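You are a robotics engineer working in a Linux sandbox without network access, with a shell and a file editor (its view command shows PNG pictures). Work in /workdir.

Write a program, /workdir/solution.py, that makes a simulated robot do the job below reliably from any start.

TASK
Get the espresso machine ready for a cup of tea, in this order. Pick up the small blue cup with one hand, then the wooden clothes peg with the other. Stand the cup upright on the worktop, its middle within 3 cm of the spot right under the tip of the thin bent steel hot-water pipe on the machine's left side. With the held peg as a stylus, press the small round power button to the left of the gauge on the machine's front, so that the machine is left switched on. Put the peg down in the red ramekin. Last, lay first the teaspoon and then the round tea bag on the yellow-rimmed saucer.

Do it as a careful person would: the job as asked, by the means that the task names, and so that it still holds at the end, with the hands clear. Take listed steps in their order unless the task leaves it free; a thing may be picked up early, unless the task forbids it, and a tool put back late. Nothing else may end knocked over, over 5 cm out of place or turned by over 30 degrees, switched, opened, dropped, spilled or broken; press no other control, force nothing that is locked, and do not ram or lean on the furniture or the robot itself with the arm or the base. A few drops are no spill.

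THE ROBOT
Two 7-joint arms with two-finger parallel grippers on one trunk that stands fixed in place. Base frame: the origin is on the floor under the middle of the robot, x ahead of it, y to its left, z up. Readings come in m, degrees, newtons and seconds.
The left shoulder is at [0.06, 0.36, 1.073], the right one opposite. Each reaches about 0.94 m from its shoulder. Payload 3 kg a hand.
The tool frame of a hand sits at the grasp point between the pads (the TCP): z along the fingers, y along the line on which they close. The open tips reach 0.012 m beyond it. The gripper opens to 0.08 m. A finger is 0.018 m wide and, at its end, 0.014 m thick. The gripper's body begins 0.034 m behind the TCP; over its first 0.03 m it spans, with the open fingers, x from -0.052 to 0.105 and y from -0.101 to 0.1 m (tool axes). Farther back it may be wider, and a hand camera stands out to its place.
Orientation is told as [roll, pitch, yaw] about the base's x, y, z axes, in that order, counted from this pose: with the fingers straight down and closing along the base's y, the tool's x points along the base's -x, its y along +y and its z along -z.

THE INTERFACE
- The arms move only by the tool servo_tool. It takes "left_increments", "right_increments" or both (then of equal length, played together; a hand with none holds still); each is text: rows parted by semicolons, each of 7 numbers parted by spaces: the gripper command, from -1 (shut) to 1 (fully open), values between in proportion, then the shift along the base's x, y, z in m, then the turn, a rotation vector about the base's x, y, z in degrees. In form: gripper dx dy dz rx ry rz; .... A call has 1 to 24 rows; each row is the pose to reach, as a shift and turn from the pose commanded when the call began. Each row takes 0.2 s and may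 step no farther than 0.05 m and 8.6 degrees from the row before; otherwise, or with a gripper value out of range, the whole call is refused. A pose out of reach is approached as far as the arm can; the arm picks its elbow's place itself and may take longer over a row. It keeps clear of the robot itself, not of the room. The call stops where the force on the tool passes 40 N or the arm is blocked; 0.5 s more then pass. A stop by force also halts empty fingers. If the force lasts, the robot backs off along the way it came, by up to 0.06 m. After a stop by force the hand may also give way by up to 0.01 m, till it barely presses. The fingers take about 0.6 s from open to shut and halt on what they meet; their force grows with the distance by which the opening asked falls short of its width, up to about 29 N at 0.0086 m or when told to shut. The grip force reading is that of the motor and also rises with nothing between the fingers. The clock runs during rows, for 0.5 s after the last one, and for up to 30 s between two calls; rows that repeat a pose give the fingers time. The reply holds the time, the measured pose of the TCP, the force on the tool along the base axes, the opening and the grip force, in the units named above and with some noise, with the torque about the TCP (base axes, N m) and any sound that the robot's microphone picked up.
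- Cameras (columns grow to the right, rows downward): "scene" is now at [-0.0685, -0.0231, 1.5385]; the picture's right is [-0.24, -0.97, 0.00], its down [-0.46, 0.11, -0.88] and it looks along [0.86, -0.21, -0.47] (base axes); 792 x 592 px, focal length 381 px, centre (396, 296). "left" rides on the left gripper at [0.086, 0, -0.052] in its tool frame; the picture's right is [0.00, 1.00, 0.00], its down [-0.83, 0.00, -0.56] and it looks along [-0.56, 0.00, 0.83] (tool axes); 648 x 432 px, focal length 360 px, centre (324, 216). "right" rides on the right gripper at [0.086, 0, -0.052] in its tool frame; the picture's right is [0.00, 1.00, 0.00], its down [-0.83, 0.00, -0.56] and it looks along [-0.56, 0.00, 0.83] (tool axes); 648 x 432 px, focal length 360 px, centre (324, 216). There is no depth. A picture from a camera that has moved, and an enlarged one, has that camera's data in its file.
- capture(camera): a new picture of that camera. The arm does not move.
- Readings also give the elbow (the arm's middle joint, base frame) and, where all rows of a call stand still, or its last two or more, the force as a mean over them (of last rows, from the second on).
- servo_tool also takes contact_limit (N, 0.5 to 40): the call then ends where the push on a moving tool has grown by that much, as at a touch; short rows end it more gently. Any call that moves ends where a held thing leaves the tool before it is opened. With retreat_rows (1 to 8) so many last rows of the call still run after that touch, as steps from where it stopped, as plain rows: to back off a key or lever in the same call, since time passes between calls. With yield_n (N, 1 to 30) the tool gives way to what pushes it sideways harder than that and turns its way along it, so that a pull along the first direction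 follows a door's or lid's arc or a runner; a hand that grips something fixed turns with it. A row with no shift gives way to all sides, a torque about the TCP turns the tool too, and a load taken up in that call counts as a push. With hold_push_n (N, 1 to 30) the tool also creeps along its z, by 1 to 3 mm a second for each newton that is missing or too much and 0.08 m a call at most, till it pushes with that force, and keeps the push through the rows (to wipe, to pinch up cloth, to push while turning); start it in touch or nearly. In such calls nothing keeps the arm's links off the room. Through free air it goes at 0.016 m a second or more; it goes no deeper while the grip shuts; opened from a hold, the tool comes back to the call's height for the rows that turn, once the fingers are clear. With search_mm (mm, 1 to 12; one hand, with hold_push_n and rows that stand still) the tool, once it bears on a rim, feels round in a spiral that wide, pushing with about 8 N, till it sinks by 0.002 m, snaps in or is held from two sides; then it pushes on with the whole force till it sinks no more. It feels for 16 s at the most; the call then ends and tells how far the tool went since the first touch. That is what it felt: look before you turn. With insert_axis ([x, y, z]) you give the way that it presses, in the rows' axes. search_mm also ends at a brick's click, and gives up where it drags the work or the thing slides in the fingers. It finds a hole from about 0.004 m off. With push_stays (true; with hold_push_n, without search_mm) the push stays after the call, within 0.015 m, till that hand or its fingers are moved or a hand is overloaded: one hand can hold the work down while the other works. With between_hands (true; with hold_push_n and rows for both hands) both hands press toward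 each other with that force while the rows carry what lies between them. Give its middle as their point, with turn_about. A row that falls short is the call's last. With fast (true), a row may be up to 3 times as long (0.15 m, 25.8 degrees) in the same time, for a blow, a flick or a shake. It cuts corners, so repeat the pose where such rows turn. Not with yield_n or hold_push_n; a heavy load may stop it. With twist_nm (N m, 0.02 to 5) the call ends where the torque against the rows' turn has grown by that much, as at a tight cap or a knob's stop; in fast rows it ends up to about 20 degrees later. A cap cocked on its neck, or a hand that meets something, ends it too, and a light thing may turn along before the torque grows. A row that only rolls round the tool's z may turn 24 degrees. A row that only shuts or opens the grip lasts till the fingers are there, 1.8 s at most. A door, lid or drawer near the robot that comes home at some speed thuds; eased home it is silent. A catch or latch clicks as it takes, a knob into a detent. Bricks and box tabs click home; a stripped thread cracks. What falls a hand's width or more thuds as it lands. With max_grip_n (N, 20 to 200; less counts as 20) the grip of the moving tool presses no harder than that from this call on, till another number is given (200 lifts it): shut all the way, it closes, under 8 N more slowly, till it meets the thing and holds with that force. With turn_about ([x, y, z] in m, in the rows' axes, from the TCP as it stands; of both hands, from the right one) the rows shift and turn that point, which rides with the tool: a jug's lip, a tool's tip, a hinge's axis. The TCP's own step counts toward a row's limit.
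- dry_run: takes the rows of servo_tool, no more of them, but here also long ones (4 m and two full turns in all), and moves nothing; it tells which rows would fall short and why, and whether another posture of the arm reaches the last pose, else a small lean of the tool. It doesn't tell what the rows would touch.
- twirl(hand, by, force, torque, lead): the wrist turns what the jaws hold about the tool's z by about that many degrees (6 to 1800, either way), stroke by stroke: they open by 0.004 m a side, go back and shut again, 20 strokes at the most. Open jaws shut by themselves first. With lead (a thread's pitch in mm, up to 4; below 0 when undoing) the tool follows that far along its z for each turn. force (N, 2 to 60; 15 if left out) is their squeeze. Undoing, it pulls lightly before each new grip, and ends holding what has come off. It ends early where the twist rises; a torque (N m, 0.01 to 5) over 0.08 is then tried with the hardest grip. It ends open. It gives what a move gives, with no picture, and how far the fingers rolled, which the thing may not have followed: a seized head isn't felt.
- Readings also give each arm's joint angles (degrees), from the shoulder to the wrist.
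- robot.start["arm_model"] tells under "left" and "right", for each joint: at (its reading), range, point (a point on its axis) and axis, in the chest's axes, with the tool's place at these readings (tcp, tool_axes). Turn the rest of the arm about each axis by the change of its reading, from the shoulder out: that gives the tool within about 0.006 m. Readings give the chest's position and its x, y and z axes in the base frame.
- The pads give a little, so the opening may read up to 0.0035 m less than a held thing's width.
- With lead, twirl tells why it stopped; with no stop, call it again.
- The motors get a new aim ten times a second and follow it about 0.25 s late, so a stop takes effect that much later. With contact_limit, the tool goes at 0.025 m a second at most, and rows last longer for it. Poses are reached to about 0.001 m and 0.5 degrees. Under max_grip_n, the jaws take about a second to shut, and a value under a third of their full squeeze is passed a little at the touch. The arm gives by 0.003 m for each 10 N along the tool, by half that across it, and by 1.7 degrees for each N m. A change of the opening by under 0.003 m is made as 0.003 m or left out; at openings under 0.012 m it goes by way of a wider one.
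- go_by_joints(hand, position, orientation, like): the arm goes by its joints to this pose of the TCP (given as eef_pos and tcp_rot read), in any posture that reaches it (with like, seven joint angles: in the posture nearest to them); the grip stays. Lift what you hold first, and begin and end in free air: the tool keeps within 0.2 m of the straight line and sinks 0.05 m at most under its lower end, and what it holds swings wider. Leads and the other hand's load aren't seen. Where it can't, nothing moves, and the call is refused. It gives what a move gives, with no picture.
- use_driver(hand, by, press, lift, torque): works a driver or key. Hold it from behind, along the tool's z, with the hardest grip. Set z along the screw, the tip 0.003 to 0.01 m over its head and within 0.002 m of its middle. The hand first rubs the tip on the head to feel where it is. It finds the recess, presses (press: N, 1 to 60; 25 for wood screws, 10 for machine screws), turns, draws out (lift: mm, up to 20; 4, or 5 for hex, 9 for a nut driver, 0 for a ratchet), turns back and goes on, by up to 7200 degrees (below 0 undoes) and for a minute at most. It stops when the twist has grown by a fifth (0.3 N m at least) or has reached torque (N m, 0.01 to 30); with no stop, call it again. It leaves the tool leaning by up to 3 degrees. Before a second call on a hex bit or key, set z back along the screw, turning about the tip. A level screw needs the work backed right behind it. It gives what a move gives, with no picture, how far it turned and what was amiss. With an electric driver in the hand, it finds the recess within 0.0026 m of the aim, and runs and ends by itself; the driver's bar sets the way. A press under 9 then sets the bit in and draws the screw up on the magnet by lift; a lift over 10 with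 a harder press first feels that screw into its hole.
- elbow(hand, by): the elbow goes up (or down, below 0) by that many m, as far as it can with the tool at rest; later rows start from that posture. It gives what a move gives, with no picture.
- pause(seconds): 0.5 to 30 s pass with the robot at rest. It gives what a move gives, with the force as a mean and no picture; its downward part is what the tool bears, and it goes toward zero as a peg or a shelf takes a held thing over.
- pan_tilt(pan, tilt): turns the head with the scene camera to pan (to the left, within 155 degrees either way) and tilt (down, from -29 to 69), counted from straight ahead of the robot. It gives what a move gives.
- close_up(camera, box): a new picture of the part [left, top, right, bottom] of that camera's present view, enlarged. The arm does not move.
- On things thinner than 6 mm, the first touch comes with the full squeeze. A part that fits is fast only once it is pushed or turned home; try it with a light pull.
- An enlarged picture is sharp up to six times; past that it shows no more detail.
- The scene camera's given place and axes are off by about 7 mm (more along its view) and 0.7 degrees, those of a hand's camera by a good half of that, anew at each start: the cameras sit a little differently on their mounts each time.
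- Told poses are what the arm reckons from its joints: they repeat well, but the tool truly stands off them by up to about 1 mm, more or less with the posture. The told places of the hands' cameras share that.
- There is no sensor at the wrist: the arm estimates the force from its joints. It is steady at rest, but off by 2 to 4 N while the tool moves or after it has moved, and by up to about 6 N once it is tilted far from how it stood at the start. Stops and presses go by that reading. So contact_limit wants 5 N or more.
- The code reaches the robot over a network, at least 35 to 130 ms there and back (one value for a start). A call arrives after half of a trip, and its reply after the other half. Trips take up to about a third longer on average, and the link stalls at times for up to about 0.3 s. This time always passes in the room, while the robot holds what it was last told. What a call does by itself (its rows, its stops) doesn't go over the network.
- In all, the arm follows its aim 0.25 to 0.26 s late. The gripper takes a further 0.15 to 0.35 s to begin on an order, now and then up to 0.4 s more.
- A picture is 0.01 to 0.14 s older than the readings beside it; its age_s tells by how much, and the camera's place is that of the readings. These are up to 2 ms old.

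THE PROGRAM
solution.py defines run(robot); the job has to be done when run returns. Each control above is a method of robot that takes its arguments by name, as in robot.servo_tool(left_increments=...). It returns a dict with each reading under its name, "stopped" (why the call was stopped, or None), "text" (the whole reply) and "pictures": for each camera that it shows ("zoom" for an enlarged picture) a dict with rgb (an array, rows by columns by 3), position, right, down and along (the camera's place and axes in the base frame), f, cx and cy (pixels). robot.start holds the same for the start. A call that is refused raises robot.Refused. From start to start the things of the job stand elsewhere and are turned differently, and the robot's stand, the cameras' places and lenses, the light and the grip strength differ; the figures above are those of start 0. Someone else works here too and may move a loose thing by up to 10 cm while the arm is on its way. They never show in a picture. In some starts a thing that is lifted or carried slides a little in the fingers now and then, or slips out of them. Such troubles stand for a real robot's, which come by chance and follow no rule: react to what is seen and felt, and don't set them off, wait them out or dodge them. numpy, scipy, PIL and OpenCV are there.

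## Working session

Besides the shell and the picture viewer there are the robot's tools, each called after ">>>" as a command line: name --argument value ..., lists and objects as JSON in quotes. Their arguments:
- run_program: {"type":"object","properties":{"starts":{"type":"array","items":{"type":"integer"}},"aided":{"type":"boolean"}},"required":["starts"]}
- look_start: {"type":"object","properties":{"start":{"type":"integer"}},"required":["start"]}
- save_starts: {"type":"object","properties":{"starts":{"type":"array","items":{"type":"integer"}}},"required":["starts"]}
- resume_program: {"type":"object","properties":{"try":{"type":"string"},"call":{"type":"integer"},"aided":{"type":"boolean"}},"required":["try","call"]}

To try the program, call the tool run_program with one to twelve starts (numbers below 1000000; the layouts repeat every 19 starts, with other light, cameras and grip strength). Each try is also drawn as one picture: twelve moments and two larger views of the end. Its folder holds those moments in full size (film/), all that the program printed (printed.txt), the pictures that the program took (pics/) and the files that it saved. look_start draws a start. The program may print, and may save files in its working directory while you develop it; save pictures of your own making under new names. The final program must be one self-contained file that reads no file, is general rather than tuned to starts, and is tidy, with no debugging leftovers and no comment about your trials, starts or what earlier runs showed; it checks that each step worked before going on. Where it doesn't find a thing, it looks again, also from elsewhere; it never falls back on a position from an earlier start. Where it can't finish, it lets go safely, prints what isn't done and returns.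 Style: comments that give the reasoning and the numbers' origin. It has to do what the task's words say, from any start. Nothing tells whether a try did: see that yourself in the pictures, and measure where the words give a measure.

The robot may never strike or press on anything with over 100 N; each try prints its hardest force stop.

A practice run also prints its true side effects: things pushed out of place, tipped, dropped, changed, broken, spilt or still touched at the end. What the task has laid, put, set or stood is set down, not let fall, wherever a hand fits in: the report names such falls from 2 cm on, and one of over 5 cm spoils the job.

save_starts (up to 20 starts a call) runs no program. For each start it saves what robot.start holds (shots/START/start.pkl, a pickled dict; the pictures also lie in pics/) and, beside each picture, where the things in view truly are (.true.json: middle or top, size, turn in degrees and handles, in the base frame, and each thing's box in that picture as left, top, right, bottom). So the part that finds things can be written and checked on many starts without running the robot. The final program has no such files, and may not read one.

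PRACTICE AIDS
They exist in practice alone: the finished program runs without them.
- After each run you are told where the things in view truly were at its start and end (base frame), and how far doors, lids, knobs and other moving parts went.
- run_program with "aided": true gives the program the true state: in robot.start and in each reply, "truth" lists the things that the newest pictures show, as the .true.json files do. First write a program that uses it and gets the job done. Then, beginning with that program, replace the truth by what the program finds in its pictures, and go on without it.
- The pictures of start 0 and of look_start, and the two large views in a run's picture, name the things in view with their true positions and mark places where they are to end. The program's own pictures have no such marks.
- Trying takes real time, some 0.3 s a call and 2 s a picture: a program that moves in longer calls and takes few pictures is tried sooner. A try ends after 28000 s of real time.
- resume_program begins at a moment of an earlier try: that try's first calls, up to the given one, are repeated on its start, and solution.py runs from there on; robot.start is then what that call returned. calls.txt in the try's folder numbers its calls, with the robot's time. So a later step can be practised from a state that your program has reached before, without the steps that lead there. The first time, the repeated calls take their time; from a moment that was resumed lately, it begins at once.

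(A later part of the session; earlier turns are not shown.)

```bash
cd /workdir; cat src/p3_find.py src/p4_arm.py
```

```text
# ---------------------------------------------------------------- finding things

# A thing is found by its edges. An edge is a point in the thing's frame, the way out of the thing,
# how far in there is room to look, and a tint: weights on the layers that give 1 for a clear step.
# A model gives a thing's edges for a line of sight, the unit vector from it to the camera.
LIGHTER = np.array([1, 1, 1, 0]) / 0.9
BLUER = np.array([-1, 0, 1, 0]) / 0.2
REDDER = np.array([1, -0.5, -0.5, 0]) / 0.25
YELLOWER = np.array([0.5, 0.5, -1, 0]) / 0.1
TANNER = np.array([-0.4, 1.4, -1, 0]) / 0.12      # yellower, where red counts for nothing
GRAINIER = np.array([0, 0, 0, 1]) / 0.6
X, Y = np.eye(3)[:2]


def edges_at(points, outward, depth, tint):
    return np.concatenate([np.broadcast_to(part, (len(points), size))
                           for part, size in ((points, 3), (outward, 3), (column(depth), 1), (tint, 4))], 1)


def straight(first, last, count, outward, depth, tint):
    return edges_at(np.linspace(first, last, count), outward, depth, tint)


def vessel_edges(foot, wall, inside, height, tint, sight):
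    """A cup or ramekin, white inside and tinted outside, from its radii. The steeper the sight,
    the more of the opening shows and the less of the wall."""
    across = heading(bearing(sight) + np.pi / 2)
    front = heading(bearing(sight) + np.linspace(-1.1, 1.1, 9))
    down = unit(front - np.outer(front @ sight, sight) + 0.3 * np.cross(across, sight))
    edges = [edges_at(inside * front + height * UP, -down, 0.01, tint)]
    if sight[2] > 0.2:
        back = heading(bearing(sight) + np.linspace(1.5, 2 * np.pi - 1.5, 12))
        edges.append(edges_at(inside * back + height * UP, unit(back + 0.5 * UP), 0.01, LIGHTER / 2 - tint / 2))
    if sight[2] < 0.97:
        edges.append(edges_at(foot * front + 0.002 * UP, down, 0.01, tint))
    if sight[2] < 0.85:
        top = height - 0.005 - 0.015 * np.tan(np.arcsin(sight[2]))
        edges += [straight(wall * side + 0.008 * UP, wall * side + top * UP, 6, side, 0.01, tint)
                  for side in (across, -across)]
    return np.concatenate(edges)


def cup_edges(sight):
    return vessel_edges(0.0275, CUP_RADIUS, 0.026, CUP_HEIGHT, BLUER, sight)


def handle_edges():
    """The cup's handle is a loop 0.008 m wide; its upper bow shows from above."""
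    bow = np.array([[0.034, 0, 0.05], [0.041, 0, 0.05], [0.048, 0, 0.049], [0.055, 0, 0.046], [0.06, 0, 0.04]])
    tint = LIGHTER / 2 + BLUER / 2
    return np.concatenate([edges_at(bow + 0.0045 * side, side, 0.004, tint) for side in (Y, -Y)])


def ramekin_edges(sight):
    return vessel_edges(0.0395, 0.0415, 0.039, RAMEKIN_HEIGHT, REDDER, sight)


def saucer_edges(sight):
    """Light against the worktop, with a yellow band 0.0035 m wide."""
    return np.r_[edges_at(ring(SAUCER_RADIUS, SAUCER_HEIGHT - 0.001, 32), ring(1, 0, 32), 0.01, LIGHTER),
                 edges_at(ring(SAUCER_RADIUS - 0.0035, SAUCER_HEIGHT, 16), -ring(1, 0, 16), 0.002, YELLOWER)]


def peg_edges(sight, tint=LIGHTER / 2 - BLUER / 2):
    """A rod with round ends. Both ends are taken as alike; either serves as the stylus."""
    across = unit(np.cross(sight, X))
    arc = heading([-0.9, -0.45, 0.45, 0.9]) @ [np.cross(across, sight), across, sight]
    edges = []
    for side in (-1, 1):
        rim = side * 0.0078 * across
        edges += [straight(rim - 0.046 * X, rim + 0.046 * X, 12, side * across, 0.004, tint),
                  edges_at(side * (0.048 * X + 0.007 * arc), side * arc, 0.01, tint)]
    return np.concatenate(edges)


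def spoon_edges(sight, tint=LIGHTER):
    """The handle narrows and rises toward the neck; the bowl is an ellipse."""
    along = np.linspace(-0.065, 0.02, 10)
    line = np.c_[along, 0 * along, np.interp(along, [-0.07, -0.02, 0.02], [0.003, 0.01, 0.012])]
    widths = np.interp(along, [-0.06, 0.02], [0.0048, 0.0025])
    bowl = np.delete(ring(1, 0, 18), 9, 0)
    return np.concatenate([*[edges_at(line + np.outer(widths, side), side, widths, tint) for side in (Y, -Y)],
                           edges_at([[-SPOON_HALF, 0, 0.003]] * 2, -X, 0.01, tint),
                           edges_at([0.0475, 0, 0.008] + bowl * [0.0225, 0.0145, 0], bowl, 0.008, tint)])


def bag_edges(sight, tint=LIGHTER):
    return edges_at(ring(1, 0.005, 24) * [0.0245, 0.02, 1], ring(1, 0, 24), 0.01, tint)


def dial_edges(centre, radius, count, tint):
    around = ring(1, 0, count)[:, [0, 2, 1]]
    return edges_at(centre + radius * around, around, radius, tint)


def panel_edges(sight):
    """On the cream front, the gauge and the buttons are colourless and the unlit brew lamp is dark."""
    return np.r_[dial_edges(GAUGE, 0.0218, 20, -YELLOWER), dial_edges(BUTTON + 0.001 * Y, 0.0088, 10, -YELLOWER),
                 dial_edges(0.001 * Y - BUTTON, 0.0088, 10, -YELLOWER), dial_edges(LAMP * [-1, 1, 1], 0.0037, 6, -LIGHTER)]


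def climb(score, start, steps):
    """Pattern search, with steps that shrink where no neighbour is better; score(tries, share) is
    told what share of the first steps is left. Returns the best place reached and its score."""
    pattern = grid(*[[0, -step, step] if step else [0] for step in steps])
    for share in 0.5 ** np.arange(5):
        for _ in range(6):
            scores = score(start + share * pattern, share)
            start = start + share * pattern[scores.argmax()]
            if not scores.argmax():
                break
    return start, scores.max()


def poses_of(rows):
    """Level poses from rows of x, y, z, yaw."""
    return level_pose(rows[..., :3], rows[..., 3])


def grid(*ranges):
    return np.stack(np.meshgrid(*ranges, indexing="ij"), -1).reshape(-1, len(ranges))


def spot_thing(picture, model, places, yaws, rise=0.0, count=8):
    """Tries a model at all places and yaws, then fits it at the best few that differ; with rise,
    in height too. Returns the best score and its pose."""
    sights = picture.sight(places + 0.02 * UP)
    groups = np.unique(np.round(sights / 0.3), axis=0, return_inverse=True)[1].ravel()
    scores = np.zeros((len(yaws), len(places)))
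    for rows in (groups == group for group in np.unique(groups)):
        for k, axes in enumerate(turn(UP, yaws)):
            poses = places[rows], np.broadcast_to(axes, (rows.sum(), 3, 3))
            scores[k, rows] = picture.match(model(unit(sights[rows].mean(0)) @ axes), poses, 0.005)
    found = [(0.0, None)]
    while len(found) <= count and scores.size and scores.max() > 0.2:
        k, i = np.unravel_index(scores.argmax(), scores.shape)
        scores[np.ix_(np.abs(wrap(yaws - yaws[k])) < 1, np.linalg.norm(places - places[i], axis=1) < 0.015)] = 0
        edges = model(sights[i] @ turn(UP, yaws[k]))
        best, score = climb(lambda rows, share: picture.match(edges, poses_of(rows), 0.002 + 0.002 * share),
                            np.r_[places[i], yaws[k]], [0.003, 0.003, rise, 0.05 * (len(yaws) > 1)])
        found.append((score, poses_of(best)))
    return max(found, key=lambda each: each[0])


def border(pictures, first, last, outward, offsets):
    """Where the dark worktop ends: the offset of a line beyond which it gets lighter, close by and
    farther off. It is taken from the first of the pictures that shows it."""
    edges = straight(np.r_[first, WORKTOP], np.r_[last, WORKTOP], 40, outward, 1, -LIGHTER)
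    poses = level_pose(np.outer(offsets, np.abs(outward)), 0 * offsets)
    for picture in pictures:
        scores = np.mean([picture.match(edges, poses, slack) for slack in (0.002, 0.005, 0.012, 0.025)], 0)
        if scores.max() > 0.6:
            return offsets[scores.argmax()]
    raise Setback("the worktop's edges are not in sight")


def handle_pose(picture, place):
    """The pose of a cup at this place, or None where its handle doesn't show."""
    poses = level_pose(np.tile(place, (90, 1)), np.arange(90) * np.pi / 45)
    scores = picture.match(handle_edges(), poses, 0.003)
    return (place, poses[1][scores.argmax()]) if scores.max() > 0.35 and picture.sight(place)[2] > 0.6 else None


def slipped(hold, rows):
    """A hold after slips along the pads (tool x and z) and a swivel between them."""
    return compose((rows[:, [0]] * X + rows[:, [1]] * UP, turn(Y, rows[:, 2])), hold)


def peg_hold(picture, tool, hold):
    """Fits the hold on the peg to a picture from the side. It stays where that shows too little."""
    place, axes = compose(tool, hold)
    edges = peg_edges(picture.sight(place) @ axes, TANNER)

    def score(rows, share):
        shown = picture.match(edges, compose(tool, slipped(hold, rows)), 0.002 + 0.002 * share)
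        return shown - np.linalg.norm(rows * [6, 6, 0.2], axis=1)      # small slips are likelier
    tries = grid(np.arange(-6, 7) * 0.003, np.arange(-6, 7) * 0.003, np.arange(-12, 13) * 0.05)
    best, shown = climb(score, tries[score(tries, 1).argmax()], [0.002, 0.002, 0.03])
    print("   peg hold", round(shown, 2), best.round(4))
    return tuple(part[0] for part in slipped(hold, best[None])) if shown > 0.35 else hold


def lamp_glow(picture, machine):
    """Near 1 where the lamp over the power button is lighter than the panel, near -1 where it is dark."""
    return picture.match(dial_edges(LAMP, 0.0037, 12, 2 * LIGHTER), (machine[0][None], machine[1][None]), 0.003)[0]


def evenly(count, whole=2 * np.pi):
    return np.arange(count) * whole / count


# How the things look on the worktop, the most distinctive first: model, yaws to try, heights of its
# origin and of its top, and the least score. That lies between what the thing and other things get.
Look = namedtuple("Look", "model yaws origin top least")
LOOKS = {
    "saucer": Look(saucer_edges, evenly(1), 0, SAUCER_HEIGHT, 0.55),
    "ramekin": Look(ramekin_edges, evenly(1), 0, RAMEKIN_HEIGHT, 0.5),
    "cup": Look(cup_edges, evenly(1), 0, CUP_HEIGHT, 0.55),
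    "spoon": Look(spoon_edges, evenly(56), 0, 0.008, 0.72),
    "peg": Look(peg_edges, evenly(24, np.pi), PEG_RADIUS, PEG_RADIUS, 0.72),
    "tea bag": Look(bag_edges, evenly(4, np.pi), 0, 0.006, 0.8),
}

# How they look where they are to end: the holder, the tint against it, a pose that they rest in,
# and how far from the holder's middle that pose's origin may lie. The peg leans on the rim; the
# spoon counts by its bowl, since its handle lies on the rim.
Rest = namedtuple("Rest", "holder tint yaws pose reach least")
RESTS = {
    "peg": Rest("ramekin", TANNER, evenly(48), (np.array([0.017, 0, 0.04]), turn(Y, -0.6)), 0.008, 0.45),
    "spoon": Rest("saucer", GRAINIER, evenly(56), (np.array([-0.0475, 0, 0.013]), turn(Y, 0.1)), 0.045, 0.5),
    "tea bag": Rest("saucer", YELLOWER - LIGHTER, evenly(4, np.pi), (0.007 * UP, np.eye(3)), 0.04, 0.5),
}


def spot_resting(picture, name, middle):
    """The pose of a thing in or on its holder, which stands at middle, or None."""
    rest = RESTS[name]

    def model(sight):
        edges = LOOKS[name].model(sight @ rest.pose[1], rest.tint)
        return np.c_[placed(rest.pose, edges[:, :3]), edges[:, 3:6] @ rest.pose[1].T, edges[:, 6:]]
    offsets = grid(np.arange(-12, 13) * 0.004, np.arange(-12, 13) * 0.004, [0])
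    score, pose = spot_thing(picture, model, middle + offsets[np.linalg.norm(offsets, axis=1) <= rest.reach], rest.yaws)
    print("   resting", name, round(score, 2), pose and np.linalg.norm(pose[0] - middle).round(3))
    if score > rest.least and np.linalg.norm(pose[0] - middle) < rest.reach + 0.008:
        return compose(pose, rest.pose)
    return None
# ---------------------------------------------------------------- the arms

# Spheres round each thing that is carried, in its own frame: x runs toward the cup's handle, the
# peg's head and the spoon's bowl; the origin is on the peg's axis and under the other things.
SHAPES = {
    "cup": balls(*[((*0.016 * heading(a)[:2], z), 0.015) for a in np.arange(6) * np.pi / 3 for z in (0.015, 0.043)],
                 ((0.04, 0, 0.033), 0.014), ((CUP_HANDLE - 0.011, 0, 0.035), 0.012)),
    "peg": balls(*[((x, 0, 0), 0.008) for x in np.linspace(-0.044, 0.044, 8)]),
    "spoon": balls(*[((x, 0, 0.007), 0.007) for x in np.linspace(-0.064, 0.064, 9)],
                   ((0.047, 0.008, 0.007), 0.007), ((0.047, -0.008, 0.007), 0.007)),
    "tea bag": balls(*[((*0.011 * heading(a)[:2], 0.008), 0.008) for a in np.arange(6) * np.pi / 3]),
}


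UNDERSIDE = {"cup": 0.0, "peg": PEG_RADIUS, "spoon": 0.0, "tea bag": 0.0}      # below the origin
# The openings that tell that a thing is between the shut fingers. A spoon on its edge leaves 0.001 m.
HELD = {"cup": (0.045, 0.064), "peg": (0.005, 0.018), "spoon": (0.0007, 0.016), "tea bag": (0.0007, 0.03)}
# The openings that set it free. The folded tea bag springs back to as much as 0.049 m.
FREED = {"cup": FULL_OPENING, "peg": 0.03, "spoon": 0.022, "tea bag": 0.056}


def loaded(opening, name, hold):
    """Spheres round the fingers and round a thing that has the pose hold in the tool frame."""
    shape = SHAPES[name]
    centres = placed(hold, shape[:, :3])
    load = np.concatenate([centres, np.broadcast_to(shape[:, 3:], (*centres.shape[:-1], 1))], -1)
    own = fingers(opening)
    return np.concatenate([np.broadcast_to(own, (*load.shape[:-2], *own.shape)), load], -2)


class Rig:
    """The robot and its newest readings."""

    def __init__(self, robot):
        self.robot, self.readings = robot, robot.start

    def call(self, control, **arguments):
        try:
            reply = getattr(self.robot, control)(**arguments)
        except self.robot.Refused as refusal:
            raise Setback(f"{control} was refused: {refusal}") from refusal
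        if "left_eef_pos" in reply:
            self.readings = reply
        return reply


class Arm:
    """One arm: its moves, its gripper and what that holds."""

    def __init__(self, rig, side):
        self.rig, self.side = rig, side
        self.chain = Chain(rig.readings, side)
        self.mount = np.zeros(6)
        self.asked = FULL_OPENING
        self.load = self.hold = None

    @property
    def q(self):
        return np.radians(self.rig.readings[self.side + "_joint angles"])

    @property
    def opening(self):
        return self.rig.readings[self.side + "_opening"]

    @property
    def pose(self):
        readings = self.rig.readings
        axes = Rotation.from_euler("xyz", readings[self.side + "_tcp_rot"], degrees=True).as_matrix()
        return np.array(readings[self.side + "_eef_pos"]), axes @ HOME

    def holds(self):
        low, high = HELD[self.load]
        return low < self.opening < high

    def extra(self):
        """Spheres round the fingers and their load, in the tool frame."""
        return loaded(self.opening, self.load, self.hold) if self.load else fingers(self.opening)

    def spheres(self, q=None):
        return self.chain.outline(np.atleast_2d(self.q if q is None else q), self.extra())

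    def servo(self, steps, **options):
        """Plays rows of (shift, turn in degrees); returns why they were stopped, or None."""
        grip = 2 * self.asked / FULL_OPENING - 1
        rows = "; ".join(" ".join(f"{v:.5f}" for v in (grip, *step)) for step in steps)
        return self.rig.call("servo_tool", **{self.side + "_increments": rows}, **options)["stopped"]

    def line(self, pose, step=0.025, **options):
        """Goes straight to a pose by at most step in each row of 0.2 s."""
        p, R = self.pose
        whole = np.r_[pose[0] - p, Rotation.from_matrix(pose[1] @ R.T).as_rotvec(degrees=True)]
        count = min(24, int(max(np.linalg.norm(whole[:3]) / step, np.linalg.norm(whole[3:]) / 5)) + 1)
        return self.servo(np.arange(1, count + 1)[:, None] / count * whole, **options)

    def hop(self, q):
        """Goes to a posture along a straight line in the joint angles. Where go_by_joints refuses
        that, the servo leads the tool along the same way."""
        places, axes = self.chain.pose(np.linspace(self.q, q, 25))
        angles = Rotation.from_matrix(axes[-1] @ HOME).as_euler("xyz", degrees=True)
        try:
            return self.rig.call("go_by_joints", hand=self.side, position=places[-1].tolist(),
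                                 orientation=angles.tolist(), like=np.degrees(q).tolist())["stopped"]
        except Setback:
            p, R = self.pose
            return self.servo(np.c_[places - p, Rotation.from_matrix(axes @ R.T).as_rotvec(degrees=True)][1:])

    def grip(self, opening):
        """Sets the opening and waits: the fingers begin up to 0.75 s late and take up to 0.6 s."""
        if abs(opening - self.asked) > 0.001:
            self.asked = opening
            self.servo(np.zeros((4, 6)))
```

```bash
cd /workdir; cat src/p5_plan.py src/p6_room.py
```

```text
# ---------------------------------------------------------------- planning

# A straight-line motion, told backward: the pose at which the work is done, then the poses on the
# way out. extra: spheres in the tool frame. The last `free` of them may touch the obstacles named
# in `near`; the rest of the arm may come close to those.
Leg = namedtuple("Leg", "poses extra near free opening hold", defaults=((), 0, None, None))
Plan = namedtuple("Plan", "poses postures leg choice")

LEVERS = np.array([0.7, 0.7, 0.45, 0.55, 0.25, 0.25, 0.13])   # m that the arm sweeps per rad of a joint
LEAST_GAP = 0.003                                              # poses are reached to about 1 mm


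class Space:
    """What one arm has to keep clear of: named lists of blocks, and the other arm's spheres."""

    def __init__(self, chain, blocks, spheres=None):
        self.chain, self.blocks, self.spheres = chain, blocks, spheres
        self.apart = 0.015      # extra between the arms, or the robot's own guard would bend their way

    def gap(self, q, extra, near=(), free=0):
        """The least distance to anything, for each posture."""
        centres, radii = self.chain.outline(q, extra)
        hard = [b for name, blocks in self.blocks.items() if name not in near for b in blocks]
        gap = (distance(hard, centres) - radii).min(1)
        if near:
            # The places of these are known best, so a gap to them counts double.
            soft, kept = [b for name in near for b in self.blocks.get(name, [])], len(radii) - free
            gap = np.minimum(gap, 2 * (distance(soft, centres[:, :kept]) - radii[:kept]).min(1))
        if self.spheres is not None:
            gap = np.minimum(gap, self.gap_to_other(centres, radii))
        own = np.linalg.norm(centres[:, -1] - self.chain.shoulder, axis=-1) - 0.25
        return np.minimum(gap, own)

    def gap_to_other(self, centres, radii):
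        others, sizes = self.spheres[0].reshape(-1, 3), np.resize(self.spheres[1], self.spheres[0].shape[:2]).ravel()
        gaps = np.full(centres.shape[:2], 9.0)
        for size in np.unique(np.ceil(sizes / 0.015)):
            group = np.ceil(sizes / 0.015) == size
            found = cKDTree(others[group]).query(centres, distance_upper_bound=0.22)[0]
            gaps = np.minimum(gaps, found - sizes[group].max())
        return (gaps - radii).min(1) - self.apart

    def follow(self, q, leg):
        """Follows a leg from the postures q at its first pose. Returns the postures at its poses,
        and on the whole way the least gap, the least joint freedom and the greatest miss."""
        postures, gap, freedom, miss = [q], self.gap(q, *leg[1:4]), self.chain.freedom(q), 0
        for start, end in zip(leg.poses, leg.poses[1:]):
            for pose in between(start, end):
                q, off = self.chain.solve(*pose, q, 3)
                gap = np.minimum(gap, self.gap(q, *leg[1:4]))
                freedom, miss = np.minimum(freedom, self.chain.freedom(q)), np.maximum(miss, off)
            postures.append(q)
        return np.stack(postures, 1), gap, freedom, miss


def subset(leg, rows):
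    """The chosen candidates of a leg."""
    extra = leg.extra[rows] if leg.extra.ndim == 3 else leg.extra
    hold = leg.hold and (leg.hold[0][rows], leg.hold[1][rows])
    return leg._replace(poses=[(p[rows], R[rows]) for p, R in leg.poses], extra=extra, hold=hold)


def dislike(margin, scale):
    """1 at no margin, fading over scale; below that it grows steadily."""
    return np.exp(-np.maximum(margin, 0) / scale) + np.maximum(-margin, 0) / scale


def search(space, now, propose, bounds, rng, least=LEAST_GAP, crowd=1500):
    """Evolves a crowd of choices and postures toward the roomiest, cheapest motion.
    bounds has a list of ranges for each leg, and propose(*choices) gives a (leg, cost) for each.
    The first leg is to be done now, from the posture now; the others only have to be possible
    afterward. Returns a Plan, or None."""
    chain, (low, high) = space.chain, np.concatenate(bounds).T
    owner = np.repeat(range(len(bounds)), [len(b) for b in bounds])
    choice, seeds, best = rng.uniform(low, high, (crowd, len(low))), None, None
    spreads = [0.2, 0.12, 0.08, 0.05, 0.03, 0.02]
    for generation in range(16):
        offers = propose(*choice.T)
        if seeds is None:
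            seeds = np.array([chain.guesses(leg.poses[0][0], rng) for leg, _ in offers])
            seeds[0, ::5] = now
        burdens, good = np.zeros((len(offers), len(choice))), np.ones(len(choice), bool)
        for k, (leg, cost) in enumerate(offers):
            seeds[k], off = chain.solve(*leg.poses[0], seeds[k], 16)
            rows = np.flatnonzero(off < 0.002)
            burdens[k], fits = 12 + 100 * off, np.zeros(len(choice), bool)
            if len(rows):
                postures, gap, freedom, miss = space.follow(seeds[k, rows], subset(leg, rows))
                miss = np.maximum(miss, off[rows])
                fits[rows] = (gap > least) & (freedom > np.radians(2)) & (miss < 0.0007)
                burdens[k, rows] = (2 * dislike(gap - least, 0.008) + dislike(freedom, np.radians(6))
                                    + 300 * miss + ~fits[rows])
                if k == 0:
                    burdens[0, rows] += 0.2 * np.linalg.norm((postures[:, -1] - now) * LEVERS, axis=1)
                    ways = dict(zip(rows, postures))
            # Until something fits, what fits counts for more than what is liked.
            burdens[k] += cost * (1 if best or generation < 4 else 0.2)
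            good &= fits
        total = burdens.sum(0)
        if good.any():
            i = np.flatnonzero(good)[total[good].argmin()]
            leg = subset(offers[0][0], i)
            best = Plan(leg.poses, ways[i], leg, choice[i].copy())
        spread = spreads.pop(0) if best else 0.2 * 0.5 ** (generation % 3)
        if not spreads:
            break
        # The best 40 stay. Their children vary them, take a leg over from another that does that
        # leg well, or draw a choice or a posture anew.
        parents = np.resize(np.argsort(total - 100 * good)[:40], crowd // 3)
        child = (np.arange(len(parents)) >= 40)[:, None]
        donors = np.array([np.where(child[:, 0] & (rng.random(len(parents)) < 0.3),
                                    rng.choice(np.argsort(burden)[:60], len(parents)), parents) for burden in burdens])
        shape = (len(parents), len(low))
        choice = choice[donors[owner].T, np.arange(len(low))]
        choice = np.clip(choice + child * spread * (high - low) * rng.normal(size=shape) / 2, low, high)
        choice = np.where(child & (rng.random(shape) < spread / 2), rng.uniform(low, high, shape), choice)
        seeds = np.array([np.where(child & (rng.random((len(parents), 1)) < spread),
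                                   chain.guesses(leg.poses[0][0][rows], rng),
                                   q[rows] + child * 2 * spread * rng.normal(size=(len(parents), 7)))
                          for q, rows, (leg, _) in zip(seeds, donors, offers)])
    return best


def route(space, start, goal, extra, risk, rng):
    """The cheapest way from start to goal through a web of random postures, which grows till there
    is one. risk(q) prices carrying the load there. Returns the postures after start, or None."""
    chain = space.chain
    least = min(0.01, *(space.gap(np.array([start, goal]), extra) - 0.002))

    def price(a, b, step):
        length = np.linalg.norm((b - a) * LEVERS, axis=1)
        counts = (length / step).astype(int) + 2
        way = np.repeat(np.arange(len(a)), counts)
        q = a[way] + np.concatenate([np.linspace(0, 1, n) for n in counts])[:, None] * (b - a)[way]
        gap = space.gap(q, extra)
        toll = np.where(gap < least, np.inf, 1 + 25 * dislike(gap, 0.01) + risk(q))
        return np.bincount(way, toll) * (length + 0.01) / counts + 0.15, gap.min()

    nodes = np.array([start, goal])
    direct, gap = price(nodes[:1], nodes[1:], 0.008)
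    if gap > 0.03 and not risk(nodes).any():
        return [goal]
    costs = np.full((800, 800), np.inf)
    costs[0, 1] = direct[0]
    for reach in (1, 1.5, 1, 2.5, 1.5, 2.5, 1, 2.5):
        # New postures lie about the straight way, its ends and the web, mostly higher and farther back.
        new = np.r_[np.linspace(start, goal, 120), nodes[rng.integers(2, size=60)], rng.choice(nodes, 120)]
        p, R = chain.pose(new)
        size = reach * rng.random((300, 1))
        p = p + size * rng.normal([-0.05, 0, 0.04], 0.06, (300, 3))
        R = turn(size * rng.normal(0, 0.2, (300, 3)), 1.0) @ R
        new = rng.permutation(chain.solve(p, R, new + size * rng.normal(0, 0.2, (300, 7)), 5)[0])
        new = new[(space.gap(new, extra) > 0.012) & (chain.freedom(new) > np.radians(5))][:70]
        if len(new) > 5:
            nodes = np.r_[nodes, new]
            near = cKDTree(nodes * LEVERS).query(new * LEVERS, 6)[1]
            links = {tuple(sorted((i, j))) for i, *others in near for j in (0, 1, *others)}
            i, j = np.array(sorted(links)).T
            costs[i, j] = price(nodes[i], nodes[j], 0.03)[0]
        while True:
            # The links were tried coarsely; those of the best way are tried again finely.
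            length, before = dijkstra(costs[:len(nodes), :len(nodes)], False, 0, True)
            if np.isinf(length[1]):
                break
            way = [1]
            while way[0]:
                way.insert(0, before[way[0]])
            i, j = np.sort([way[:-1], way[1:]], 0)
            costs[i, j] = price(nodes[i], nodes[j], 0.008)[0]
            if np.isfinite(costs[i, j]).all():
                return list(nodes[way[1:]])
    return None


def hops(chain, start, goal):
    """Cuts a way into hops that go_by_joints takes as they are: it wants the tool within 0.2 m of
    the straight line and at most 0.05 m under its lower end. Half of that is used here."""
    p = chain.pose(start + np.linspace(0, 1, 9)[:, None] * (goal - start))[0]
    stray = np.linalg.norm(p - np.linspace(p[0], p[-1], 9), axis=1).max()
    sag = min(p[0, 2], p[-1, 2]) - p[:, 2].min()
    if stray < 0.08 and sag < 0.025 and np.abs(goal - start).max() < np.radians(100):
        return [goal]
    middle = (start + goal) / 2
    return hops(chain, start, middle) + hops(chain, middle, goal)
# ---------------------------------------------------------------- the room and the motions in it

class Room:
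    """What is known of the room: the worktop's edges, the machine's pose and the loose things'."""

    def __init__(self, front, wall, hob):
        self.front, self.wall, self.hob = front, wall, hob
        self.machine = None
        self.things, self.last_seen = {}, {}
        self.stowed = set()       # the things that were put in or on their holders

    def note(self, name, pose):
        """A holder that was moved takes along what lies in it."""
        for other in self.stowed & self.things.keys():
            if RESTS[other].holder == name:
                place, axes = self.things[other]
                self.things[other] = place + pose[0] - self.last_seen[name], axes
        self.things[name], self.last_seen[name] = pose, pose[0]

    def blocks(self):
        known = {
            "worktop": [block([self.front + 1, 0, WORKTOP - 0.5], [1, 2, 0.5])],
            "fittings": [
                block([self.front + 1, self.wall + 1, 1], [1, 1, 2]),              # tall cabinet
                block([self.front + 1.27, 0, WALL_UNITS + 0.5], [1, 2, 0.5]),
                block([self.front + 1.05, self.hob - 1, WORKTOP], [1, 1, 0.008]),  # hob
                block([self.front + 1.1, self.hob - 1.015, WORKTOP], [1, 1, 0.053]),   # its grates
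                block([self.front + 1.42, 0, WORKTOP], [1, 2, 0.26]),              # kettle, at the back
                post([-0.08, 0], 0.15, 1.65)],                                     # the robot's trunk
        }
        if self.machine is None:
            known["machine"] = [block([self.front + 1.22, 0, WORKTOP], [1, 2, 0.35])]
            known["loose things"] = [block([self.front + 1, 0, WORKTOP], [1, 2, 0.08])]
        else:
            yaw = bearing(self.machine[1][:, 0])
            for name, parts in MACHINE_PARTS.items():
                known[name] = [block(placed(self.machine, (low + high)[None] / 2)[0], (high - low) / 2, yaw)
                               for low, high in np.array(parts).reshape(-1, 3, 2).transpose(0, 2, 1)]
        for name, pose in self.things.items():
            known[name] = outline_of(name, pose)
        return known

    def risk(self, places):
        """How much harm a fall from these places would do: more from high up, and near the edges."""
        inside = np.minimum(places[..., 0] - self.front, places[..., 1] - self.hob)
        return (places[..., 2] - WORKTOP) / 0.05 + 6 * dislike(inside - 0.03, 0.04)

    @property
    def spot(self):
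        """The place on the worktop under the pipe's tip."""
        return np.r_[placed(self.machine, PIPE_TIP[None])[0, :2], WORKTOP]


def outline_of(name, pose):
    """Blocks round a loose thing."""
    place, yaw = pose[0], bearing(pose[1][:, 0])
    if name == "ramekin":
        return [post(place, RAMEKIN_RADIUS, WORKTOP + RAMEKIN_HEIGHT)]
    if name == "saucer":
        return [post(place, SAUCER_RADIUS, WORKTOP + SAUCER_HEIGHT)]
    if name == "tea bag":
        return [post(place, BAG_RADIUS, place[2] + 0.012)]
    if name == "cup":
        return [post(place, CUP_RADIUS, WORKTOP + CUP_HEIGHT),
                block(place + heading(yaw) * CUP_HANDLE / 2, [CUP_HANDLE / 2, 0.006, CUP_HEIGHT], yaw)]
    shape = SHAPES[name]
    centres = shape[:, :3] @ pose[1].T @ turn(UP, yaw)
    low, high = (centres - shape[:, 3:]).min(0), (centres + shape[:, 3:]).max(0)
    return [block(place + turn(UP, yaw) @ (low + high) / 2, (high - low) / 2, yaw)]


def choices(*bounds):
    """Marks a motion with the ranges of its free choices. A motion takes the room, the hold (the
    thing's pose in the tool frame) where there is one, and arrays of choices; it gives a leg and a cost."""
    def mark(motion):
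        motion.bounds = list(bounds)
        return motion
    return mark


ANY_WAY, EITHER = (-np.pi, np.pi), (-1, 1)


def shifted(pose, *shifts):
    """The pose, and the poses reached from it by one shift after another."""
    poses = [pose]
    for shift in shifts:
        poses.append((poses[-1][0] + shift, pose[1]))
    return poses


def leaning(azimuth, tilt, lean, flip):
    """Tool axes: the fingers tilt from straight down toward the azimuth and close across it, and
    the hand leans to one side. flip puts the camera before or behind the fingers."""
    ahead = heading(azimuth)
    z = ahead * column(np.sin(tilt)) - UP * column(np.cos(tilt))
    return turn(ahead, lean) @ tool_axes(z, np.cross(UP, ahead) * column(sign(flip)))


def pinch(room, name, along, skew, R, opening, over=0.0015):
    """The leg to a flat thing, and the hold that it gives. The fingers take it so far along its x,
    their lowest corner a little over what it lies on. Where they close askew, it turns to fit them."""
    place, axes = room.things[name]
    point = place + column(along) * axes[:, 0]
    p = point - 0.007 * R[:, :, 2]
    p[:, 2] = place[2] - UNDERSIDE[name] + over + np.abs(R[:, 2]) @ [0.009, opening / 2 + 0.014, 0.012]
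    turned = turn(UP, skew) @ axes
    hold = compose(undo((p, R)), (point - column(along) * turned[:, :, 0], turned))
    poses = shifted((p, R), 0.025 * UP, -0.055 * R[:, :, 2])
    return Leg(poses, loaded(opening, name, hold), ("worktop", name), len(SHAPES[name]) + 2, opening, hold)


@choices((-1.5, 1.5), (0, 1), (0.042, 0.052), EITHER, (0, 1))
def grip_cup(room, azimuth, slant, height, flip, steep):
    """Across the cup's body, with the handle well clear of the fingers. Under the pipe only two
    ranges of tilt keep the camera off both pipe and worktop: one with it below, one with it on top."""
    place, axes = room.things["cup"]
    R = leaning(azimuth, np.where(flip < 0, 1.02 + 0.28 * slant, 0.72 + 0.16 * slant), 0 * slant, flip)
    way = unit(column(steep) * UP - column(1 - steep) * R[:, :, 2])
    pose = place + column(height) * UP - 0.005 * R[:, :, 2], R
    leg = Leg(shifted(pose, 0.08 * way), fingers(FULL_OPENING), ("worktop", "cup"), 0, FULL_OPENING,
              compose(undo(pose), (place, axes)))
    return leg, 20 * (height - 0.042) + 2 * np.maximum(np.abs(R[:, :, 1] @ axes[:, 0]) - 0.65, 0)


@choices(EITHER, (0.014, 0.032), (-0.2, 0.7), (-0.08, 0.08), (-0.45, 0.45), EITHER)
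def grip_peg(room, end, offset, tilt, lean, skew, flip):
    """Near one end, so that the other stands out as the stylus; the round head is the better one.
    The less the fingers tilt, the longer is the line along which they hold."""
    azimuth = bearing(room.things["peg"][1][:, 0]) + np.pi * (end < 0) + skew
    leg = pinch(room, "peg", -offset * sign(end), skew, leaning(azimuth, tilt, lean, flip), 0.034)
    return leg, 0.2 * (end < 0) + tilt ** 2 + 6 * np.abs(lean) + 2.5 * np.abs(skew)


@choices((-0.002, 0.012), (-0.7, 0.7), (-0.24, 0.24), (-0.3, 0.3), EITHER, (0.0015, 0.0055))
def grip_spoon(room, along, tilt, lean, skew, flip, over):
    """Near the neck, where the spoon balances and its handle arches 0.01 m over the worktop.
    Fingers that lean roll the flat handle on its edge, so they rather take it higher up."""
    R = leaning(bearing(room.things["spoon"][1][:, 0]) + skew, tilt, lean, flip)
    cost = tilt ** 2 + 3 * np.abs(lean) + 30 * lean ** 2 + 2 * np.abs(skew) + 100 * over
    return pinch(room, "spoon", along, skew, R, 0.024, over), cost


@choices(ANY_WAY, (-0.5, 0.5))
def grip_bag(room, azimuth, tilt):
    """Across its middle, rather the narrow way: it folds between the fingers and springs back later."""
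    none, askew = 0 * tilt, azimuth - bearing(room.things["tea bag"][1][:, 0])
    leg = pinch(room, "tea bag", none, none, leaning(azimuth, tilt, none, none), 0.062)
    return leg, 2 * tilt ** 2 + 0.4 * np.sin(askew) ** 2


def setting(name, hold, goal, near, *shifts):
    """The leg that brings a held thing to the pose goal, with room for the fingers to open."""
    poses = shifted(compose(goal, undo(hold)), *shifts)
    return Leg(poses, loaded(FREED[name], name, hold), near, len(SHAPES[name]) + 2, FREED[name])


def set_aside(name):
    """The motion that puts a thing on any free place of the worktop, as it lay."""
    @choices((0, 1), (0, 1), ANY_WAY)
    def motion(room, hold, depth, width, yaw):
        place = np.c_[room.front + 0.07 + 0.2 * depth, room.hob + 0.07 + (room.wall - room.hob - 0.14) * width,
                      0 * yaw + WORKTOP + UNDERSIDE[name] + 0.001]
        taken = [b for other, pose in room.things.items() for b in outline_of(other, pose)] + [post(room.spot, 0.04, 1)]
        leg = setting(name, hold, (place, turn(UP, yaw)), ("worktop",), 0.03 * UP, 0.04 * UP)
        return leg, 2 * dislike(distance(taken, place) - 0.04, 0.04)
    return motion


@choices((-0.3, 1.4), (0, 0.008), (0.1, 1.2))
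def stand_cup(room, hold, azimuth, short, slope):
    """With its handle, the cup's middle lies 0.02 m off its axis; halfway between the two goes on
    the spot. The cup may stay a little short of it where the hand needs the room."""
    axes = turn(UP, azimuth - bearing(hold[1][..., 2, :]))
    place = room.spot - 0.01 * axes[:, :, 0] - column(short) * heading(azimuth)
    way = UP * column(np.sin(slope)) - heading(azimuth) * column(np.cos(slope))
    return setting("cup", hold, (place, axes), ("worktop",), 0.015 * UP, 0.065 * way), 60 * short


def stylus(hold):
    """+1 where the peg's head is the end that stands out of the fingers, -1 where its fork is."""
    return sign(np.einsum("...i,...i", hold[0], hold[1][..., 0]))


def pointing(hold, tip, way, roll):
    """The pose of a held peg whose free end lies at tip and points along way."""
    x = way * column(stylus(hold))
    return tip - PEG_HALF * way, turn(x, roll) @ tool_axes(x, UP)[..., [2, 0, 1]]


@choices((-0.5, 0.5), (-0.5, 0.5), ANY_WAY)
def press_button(room, hold, aside, down, roll):
    """The tip goes along the button's axis, from 0.03 m before it to 0.004 m past its face. The
    peg points as nearly that way as can be, lest it swivel in the fingers."""
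    across, inward, _ = room.machine[1].T
    way = unit(inward + column(aside) * across - column(down) * UP)
    goal = pointing(hold, placed(room.machine, BUTTON[None])[0] + 0.004 * inward, way, roll)
    poses = shifted(compose(goal, undo(hold)), -0.034 * inward)
    return Leg(poses, loaded(2 * PEG_RADIUS, "peg", hold), ("panel",), len(SHAPES["peg"])), 5 * (aside ** 2 + down ** 2)


@choices(ANY_WAY, (0.6, 1.0), ANY_WAY)
def stow_peg(room, hold, azimuth, slope, roll):
    """The peg is longer than the ramekin is wide, so it goes in aslant, its free end just over the
    far side of the floor. Let go, it sinks on the rim: by 0.017 m from the steepest slope."""
    way = heading(azimuth) * column(np.cos(slope)) - UP * column(np.sin(slope))
    tip = room.things["ramekin"][0] + (RAMEKIN_FLOOR_RADIUS - 0.009) * heading(azimuth) + (RAMEKIN_FLOOR + 0.006) * UP
    leg = setting("peg", hold, pointing(hold, tip, way, roll), ("ramekin",), 0.055 * UP - 0.015 * heading(azimuth))
    return leg._replace(free=len(SHAPES["peg"])), 2 * (slope - 0.6)


@choices(ANY_WAY, EITHER)
def lay_spoon(room, hold, yaw, side):
    """To one side of the saucer, which leaves the other to the tea bag, with the bowl well inside.
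    The handle stands out over the rim, and had better not point at the tea bag."""
    axes = turn(UP, yaw)
    place = room.things["saucer"][0] + 0.018 * column(sign(side)) * axes[:, :, 1] - 0.01 * axes[:, :, 0] + 0.016 * UP
    bag = room.things.get("tea bag")
    cost = 0 if bag is None else 2 * dislike(np.linalg.norm(place - SPOON_HALF * axes[:, :, 0] - bag[0], axis=1) - 0.03, 0.03)
    return setting("spoon", hold, (place, axes), ("saucer", "worktop"), 0.07 * UP), cost


@choices(ANY_WAY, ANY_WAY, (0, 0.03))
def lay_bag(room, hold, yaw, azimuth, off):
    """As near the saucer's middle as the spoon allows, and just so high that the opened fingers
    stay off its slope."""
    middle, axes = room.things["saucer"][0], turn(UP, yaw)
    place = middle + column(off) * heading(azimuth)
    tips = placed(compose((place, axes), undo(hold)), grid([-0.009, 0.009], [-0.042, 0.042], [0.012]))
    out = np.linalg.norm((tips - middle)[..., :2], axis=-1).max(1)
    height = np.interp(out, [SAUCER_FLOOR_RADIUS, SAUCER_RADIUS], [SAUCER_FLOOR, SAUCER_HEIGHT]) + 0.003
    return setting("tea bag", hold, (place + column(height) * UP, axes), ("saucer", "worktop"), 0.07 * UP), 60 * out


GRIPS = {"cup": grip_cup, "peg": grip_peg, "spoon": grip_spoon, "tea bag": grip_bag}
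```

```bash
cd /workdir; cat src/p7_hands.py src/p8_eyes.py
```

```text
# ---------------------------------------------------------------- moving

PARKED = np.radians([0, -50, 0, 120, 0, 110, 0])    # folded beside the head, far from the worktop
GUARD = 8       # N: a push that ends a close approach; the force reading itself strays by up to 4


class NoWay(Setback):
    """The planner found no motion. It searches at random, so it may find one next time."""


class Hands:
    """Moves both arms through the room."""

    def __init__(self, robot):
        self.rig = Rig(robot)
        self.arms = self.left, self.right = Arm(self.rig, "left"), Arm(self.rig, "right")
        self.rng = np.random.default_rng(0)
        self.room = None

    def other(self, arm):
        return self.left if arm is self.right else self.right

    def space(self, arm, postures=None):
        """The room with the other arm in it, as it stands or in all the given postures."""
        return Space(arm.chain, self.room.blocks(), self.other(arm).spheres(postures))

    def check(self, stopped=None):
        """After a move: the loads must still be in the fingers, and nothing was in the way."""
        for arm in self.arms:
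            if arm.load and not arm.holds():
                name, arm.load = arm.load, None
                self.room.last_seen[name] = compose(arm.pose, arm.hold)[0]
                arm.grip(FREED[name])
                raise Setback(f"the {name} slipped out of the fingers")
        if stopped:
            raise Setback(f"a move was stopped: {stopped}")

    def risk(self, arm, q):
        if not arm.load:
            return np.zeros(len(q))
        return self.room.risk(compose(arm.chain.pose(q), arm.hold)[0]) * (3 if arm.load == "cup" else 1)

    def go(self, arm, goal):
        if np.abs(goal - arm.q).max() < 0.02:
            return
        way = route(self.space(arm), arm.q, goal, arm.extra(), lambda q: self.risk(arm, q), self.rng)
        if way is None:
            raise NoWay(f"the {arm.side} arm finds no free way")
        for posture in way:
            for q in hops(arm.chain, arm.q, posture):
                self.check(arm.hop(q))

    def park(self, arm):
        """The last joint stays as it is: that saves turning it."""
        if np.abs(arm.q - PARKED)[:6].max() > 0.15:
            self.go(arm, np.r_[PARKED[:6], np.clip(arm.q[6], -1.5, 1.5)])

    def give_way(self, arm, postures, gap=0.02):
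        """Takes an arm out of the way of the other's postures. A load stays over the worktop."""
        space = self.space(arm, postures)
        if space.gap_to_other(*arm.spheres())[0] > gap:
            return
        if not arm.load:
            return self.park(arm)
        room, axes = self.room, compose(arm.pose, arm.hold)[1]

        def propose(x, y, z, yaw, roll, pitch):
            thing = np.stack([x, y, z], -1), turn(UP, yaw) @ turn(np.stack([roll, pitch, 0 * roll], -1), 1.0) @ axes
            return [(Leg([compose(thing, undo(arm.hold))], arm.extra()), 0.3 * room.risk(thing[0]))]
        tip = (-0.05, 0.05) if arm.load == "cup" else (-1, 1)
        bounds = [(room.front - 0.05, room.front + 0.35), (room.hob, room.wall), (WORKTOP + 0.02, WORKTOP + 0.35),
                  ANY_WAY, tip, tip]
        space.apart += gap - 0.02
        self.go(arm, self.plan(arm, space, propose, [bounds], "make room", least=0.012).postures[0])

    def plan(self, arm, space, propose, bounds, purpose, **options):
        for _ in range(3):
            plan = search(space, arm.q, propose, bounds, self.rng, **options)
            if plan:
                return plan
        raise NoWay(f"the {arm.side} arm finds no way to {purpose}")

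    def reach(self, arm, plan):
        """Goes to where a plan's leg begins. Where there is no way, the other arm makes more room."""
        postures = np.r_[np.linspace(arm.q, plan.postures[-1], 8), plan.postures]
        self.give_way(self.other(arm), postures)
        try:
            self.go(arm, plan.postures[-1])
        except NoWay:
            self.give_way(self.other(arm), postures, 0.07)
            self.go(arm, plan.postures[-1])

    def approach(self, arm, propose, bounds, purpose, look):
        """Goes to where a leg begins and calls look() there, since things may have been moved.
        Returns the leg as fitted to what was seen."""
        for _ in range(4):
            plan = self.plan(arm, Space(arm.chain, self.room.blocks()), propose, bounds, purpose)
            if not arm.load:
                arm.grip(max(arm.asked, plan.leg.opening))
            self.reach(arm, plan)
            if not arm.load:
                arm.grip(plan.leg.opening)
            look(plan)
            leg = subset(propose(*column(plan.choice))[0][0], [0])
            way_in = leg._replace(poses=[tuple(part[None] for part in arm.pose), *leg.poses[::-1]])
            _, gap, freedom, miss = self.space(arm).follow(arm.q[None], way_in)
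            leg = subset(leg, 0)
            if gap[0] > 0.001 and freedom[0] > 0 and miss[0] < 0.001 and len(between(arm.pose, leg.poses[-1])) < 2:
                return leg
            print("   again", gap, freedom, miss, len(between(arm.pose, leg.poses[-1])))
        raise Setback(f"things keep moving as the {arm.side} hand comes to {purpose}")

    def enter(self, arm, poses):
        """Follows poses, given last to first, gently. Returns whether a touch ended it early."""
        for pose in poses[::-1]:
            touched = arm.line(pose, contact_limit=GUARD)
            self.check()
            if touched:
                return True
        return False

    def leave(self, arm, poses):
        for pose in poses:
            self.check(arm.line(pose, 0.015))

    def aim(self, arm, target, distances, elevations, azimuths=ANY_WAY, cost=None, postures=None):
        """Brings a hand's camera to look at the target, with nothing in between. cost prices the
        camera's axes. The other arm may be about to take the given postures."""
        def propose(azimuth, elevation, away, roll):
            along = heading(azimuth) * column(np.cos(elevation)) - UP * column(np.sin(elevation))
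            # The target sits a little above the picture's middle, away from the fingers.
            camera = turn(along, roll) @ tool_axes(along, heading(azimuth)) @ turn(X, -0.15)
            R = camera @ CAMERA_AXES.T
            p = target - column(away) * along - R @ CAMERA_AT
            sight = CAMERA_AT + column(np.linspace(0.04, away - 0.08, 9, axis=1)) * (CAMERA_AXES @ turn(X, 0.15) @ UP)
            own = arm.extra()
            extra = np.concatenate([np.insert(sight, 3, 0.012, 2), np.broadcast_to(own, (len(p), *own.shape))], 1)
            return [(Leg([(p, R)], extra), 3 * away + (cost(camera) if cost else 0))]
        bounds = [[azimuths, elevations, distances, ANY_WAY]]
        self.go(arm, self.plan(arm, self.space(arm, postures), propose, bounds, "get a view", least=0.012).postures[0])
# ---------------------------------------------------------------- looking

MOVED = 0.012       # m: a smaller change in a thing's place may be an error of measurement
MOVED_AT_MOST = 0.12


class Eyes(Hands):
    """Keeps what is known of the room up to date with the hand cameras."""

    def __init__(self, robot):
        super().__init__(robot)
        self.pads, self.panels = {}, []
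        self.first_pictures = []
        for arm in self.arms:
            shot, (p, R) = robot.start["pictures"][arm.side], arm.pose
            corners = placed((p, R), PAD_CORNERS)
            pixels, quality = pad_corners(Picture(shot, arm.mount), corners)
            self.pads[arm] = (shot, corners, pixels) if quality > 0.4 else (shot, corners[:0], pixels[:0])
            arm.mount = calibrate(self.pads[arm])[0]
            self.first_pictures.append(self.picture(arm.side, arm.mount, shot))

    def picture(self, camera, mount, shot=None):
        shot = shot or self.rig.call("capture", camera=camera)["pictures"][camera]
        hidden = [np.c_[centres[0], radii] for centres, radii in (arm.spheres() for arm in self.arms)]
        return Picture(shot, mount, np.concatenate(hidden))

    def view(self, arm):
        return self.picture(arm.side, arm.mount)

    def see_room(self):
        """Each edge is measured by the hand that starts more nearly over it; the head looks last."""
        left, right = self.first_pictures

        def pictures(*first):
            yield from first
            self.rig.call("pan_tilt", pan=self.rng.uniform(-20, 10), tilt=40)
            yield self.picture("scene", np.zeros(6))
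        # From the robot's side, the worktop's dark front face adds about 0.01 m.
        front = border(pictures(right, left), [0, -0.25], [0, 0.1], -X, np.arange(0.35, 0.75, 0.001)) + 0.01
        wall = border(pictures(left, right), [front + 0.02, 0], [front + 0.3, 0], Y, np.arange(0, 0.5, 0.001))
        # The hob's dark skirt looks like worktop for 0.007 m.
        hob = border(pictures(right, left), [front + 0.08, 0], [front + 0.35, 0], -Y, np.arange(-0.55, -0.1, 0.001)) + 0.007
        self.room = Room(front, wall, hob)

    def see_machine(self):
        """Looks for the panel with the right camera. Every view of it improves the machine's pose
        and that camera's calibration. Returns the picture."""
        room, picture = self.room, self.view(self.right)
        if room.machine is None:
            places = grid(room.front + np.arange(0.2, 0.5, 0.005), np.arange(room.hob, room.wall, 0.005), [PANEL_HEIGHT])
            yaws = np.arange(-1.5, 0.5, 0.15)
        else:
            places = room.machine[0] + grid(*[np.arange(-3, 4) * 0.004] * 2, [0])
            yaws = bearing(room.machine[1][:, 0]) + np.array([-0.02, 0.02])
        score, pose = spot_thing(picture, panel_edges, places, yaws, rise=0.003)
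        print("   panel", round(score, 2))
        if score < 0.65:
            raise Setback("the machine's panel is not in sight")
        self.panels.append((picture.shot, picture.project(placed(pose, np.array([BUTTON, -BUTTON])))))
        self.right.mount, room.machine = calibrate(self.pads[self.right], self.panels, [*pose[0][:2], bearing(pose[1][:, 0])])
        picture.correct(self.right.mount)
        return picture

    def find(self, picture, name, reach, flattest):
        """The pose of a thing on the worktop, within reach of where it was last seen, or None.
        Places are left out where the sight is flatter than given or something else is in it."""
        room, look, last = self.room, LOOKS[name], self.room.last_seen.get(name)
        places = grid(room.front + np.arange(0, 0.45, 0.004), np.arange(room.hob, room.wall, 0.004), [WORKTOP + look.origin])
        if last is not None:
            places = places[np.linalg.norm((places - last)[:, :2], axis=1) < reach]
        sights = picture.sight(places)
        rays = (places + (look.top - look.origin) * UP)[:, None] + sights[:, None] * column(np.arange(12) * 0.008)
        others = [b for other, blocks in room.blocks().items() for b in blocks
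                  if other not in (name, "worktop") and (other not in RESTS or name in RESTS)]
        clear = (distance(others, rays).min(1) > 0) & (sights[:, 2] > flattest) & (sights @ picture.axes[:, 2] < -0.5)
        score, pose = spot_thing(picture, look.model, places[clear], look.yaws)
        self.score = score
        return pose if score > look.least else None

    def glance(self, picture, *wanted):
        """Measures the wanted things, and notes which of the others have been moved. Returns the
        names of those seen."""
        room, seen = self.room, set()
        for name in LOOKS:
            if name in (self.left.load, self.right.load) or name in room.stowed:
                continue
            old, flattest = room.things.get(name), 0.0 if name in wanted else 0.45
            pose = old and self.find(picture, name, MOVED, flattest)
            stayed = bool(pose)
            pose = pose or self.find(picture, name, MOVED_AT_MOST if old else 1.0, flattest)
            if pose and name == "cup":
                pose = handle_pose(picture, pose[0]) or (stayed and (pose[0], old[1]))
            elif pose and old and name in ("peg", "tea bag") and pose[1][:, 0] @ old[1][:, 0] < 0:
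                pose = pose[0], turn(UP, np.pi) @ pose[1]       # both ends look alike
            if pose:
                seen.add(name)
                if name in wanted or not stayed:
                    room.note(name, pose)
        return seen

    def locate(self, name):
        """Makes sure that a thing's place is known. It is looked for from above: where it was last
        seen, then elsewhere, with a hand that is free if there is one."""
        room = self.room
        arm = self.left if self.right.load and not self.left.load else self.right
        for attempt in range(4):
            if name in room.things:
                return
            target = np.array([room.front + 0.16, self.rng.uniform(room.hob + 0.15, room.wall - 0.15), WORKTOP])
            if attempt % 2 == 0 and name in room.last_seen:
                target[:2] = np.clip(room.last_seen[name][:2], [room.front, room.hob], [room.front + 0.27, room.wall - 0.05])
            if attempt == 1 and not self.other(arm).load:
                self.park(self.other(arm))
            azimuth = self.rng.uniform(-1.5, 2.5)
            self.aim(arm, target, (0.33, 0.45), (0.8, 1.55), cost=lambda camera: 4 * camera[:, 2, 2]
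                     - min(attempt, 1) * 2 * camera[:, :, 2] @ heading(azimuth))
            self.glance(self.view(arm), name)
        if name not in room.things:
            raise Setback(f"the {name} is nowhere to be seen")

    def confirm(self, picture, name):
        """The thing must be seen; otherwise its place is forgotten."""
        if name not in self.glance(picture, name):
            self.room.things.pop(name, None)
            raise Setback(f"the {name} is not where it was")

    def rests(self, name):
        """Whether a thing is seen in or on its holder: from where the right hand is, else from above."""
        room, holder = self.room, RESTS[name].holder
        room.stowed.add(name)
        for attempt in range(3):
            if attempt:
                self.locate(holder)
                azimuth = self.rng.uniform(-1.5, 2.5)
                self.aim(self.right, room.things[holder][0], (0.24, 0.35), (0.9, 1.55), cost=lambda camera: 6 * camera[:, 2, 2]
                         - (attempt - 1) * 3 * camera[:, :, 2] @ heading(azimuth))
            picture = self.view(self.right)
            if holder not in self.glance(picture, holder):
                if attempt:
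                    del room.things[holder]
                continue
            pose = spot_resting(picture, name, room.things[holder][0])
            if pose:
                room.note(name, pose)
                return True
        room.stowed.remove(name)
        room.things.pop(name, None)
        return False

    def cup_stands(self):
        """Whether the cup is seen upright under the pipe: its axis and its middle, which the handle
        puts 0.02 m off the axis, must both lie within 0.03 m less the error of measurement."""
        room = self.room
        if "cup" not in self.glance(self.view(self.right), "cup"):
            room.things.pop("cup", None)
            self.locate("cup")
        place, axes = room.things["cup"]
        return max(np.linalg.norm(place + out * axes[:, 0] - room.spot) for out in (0, 0.02)) < 0.025
```

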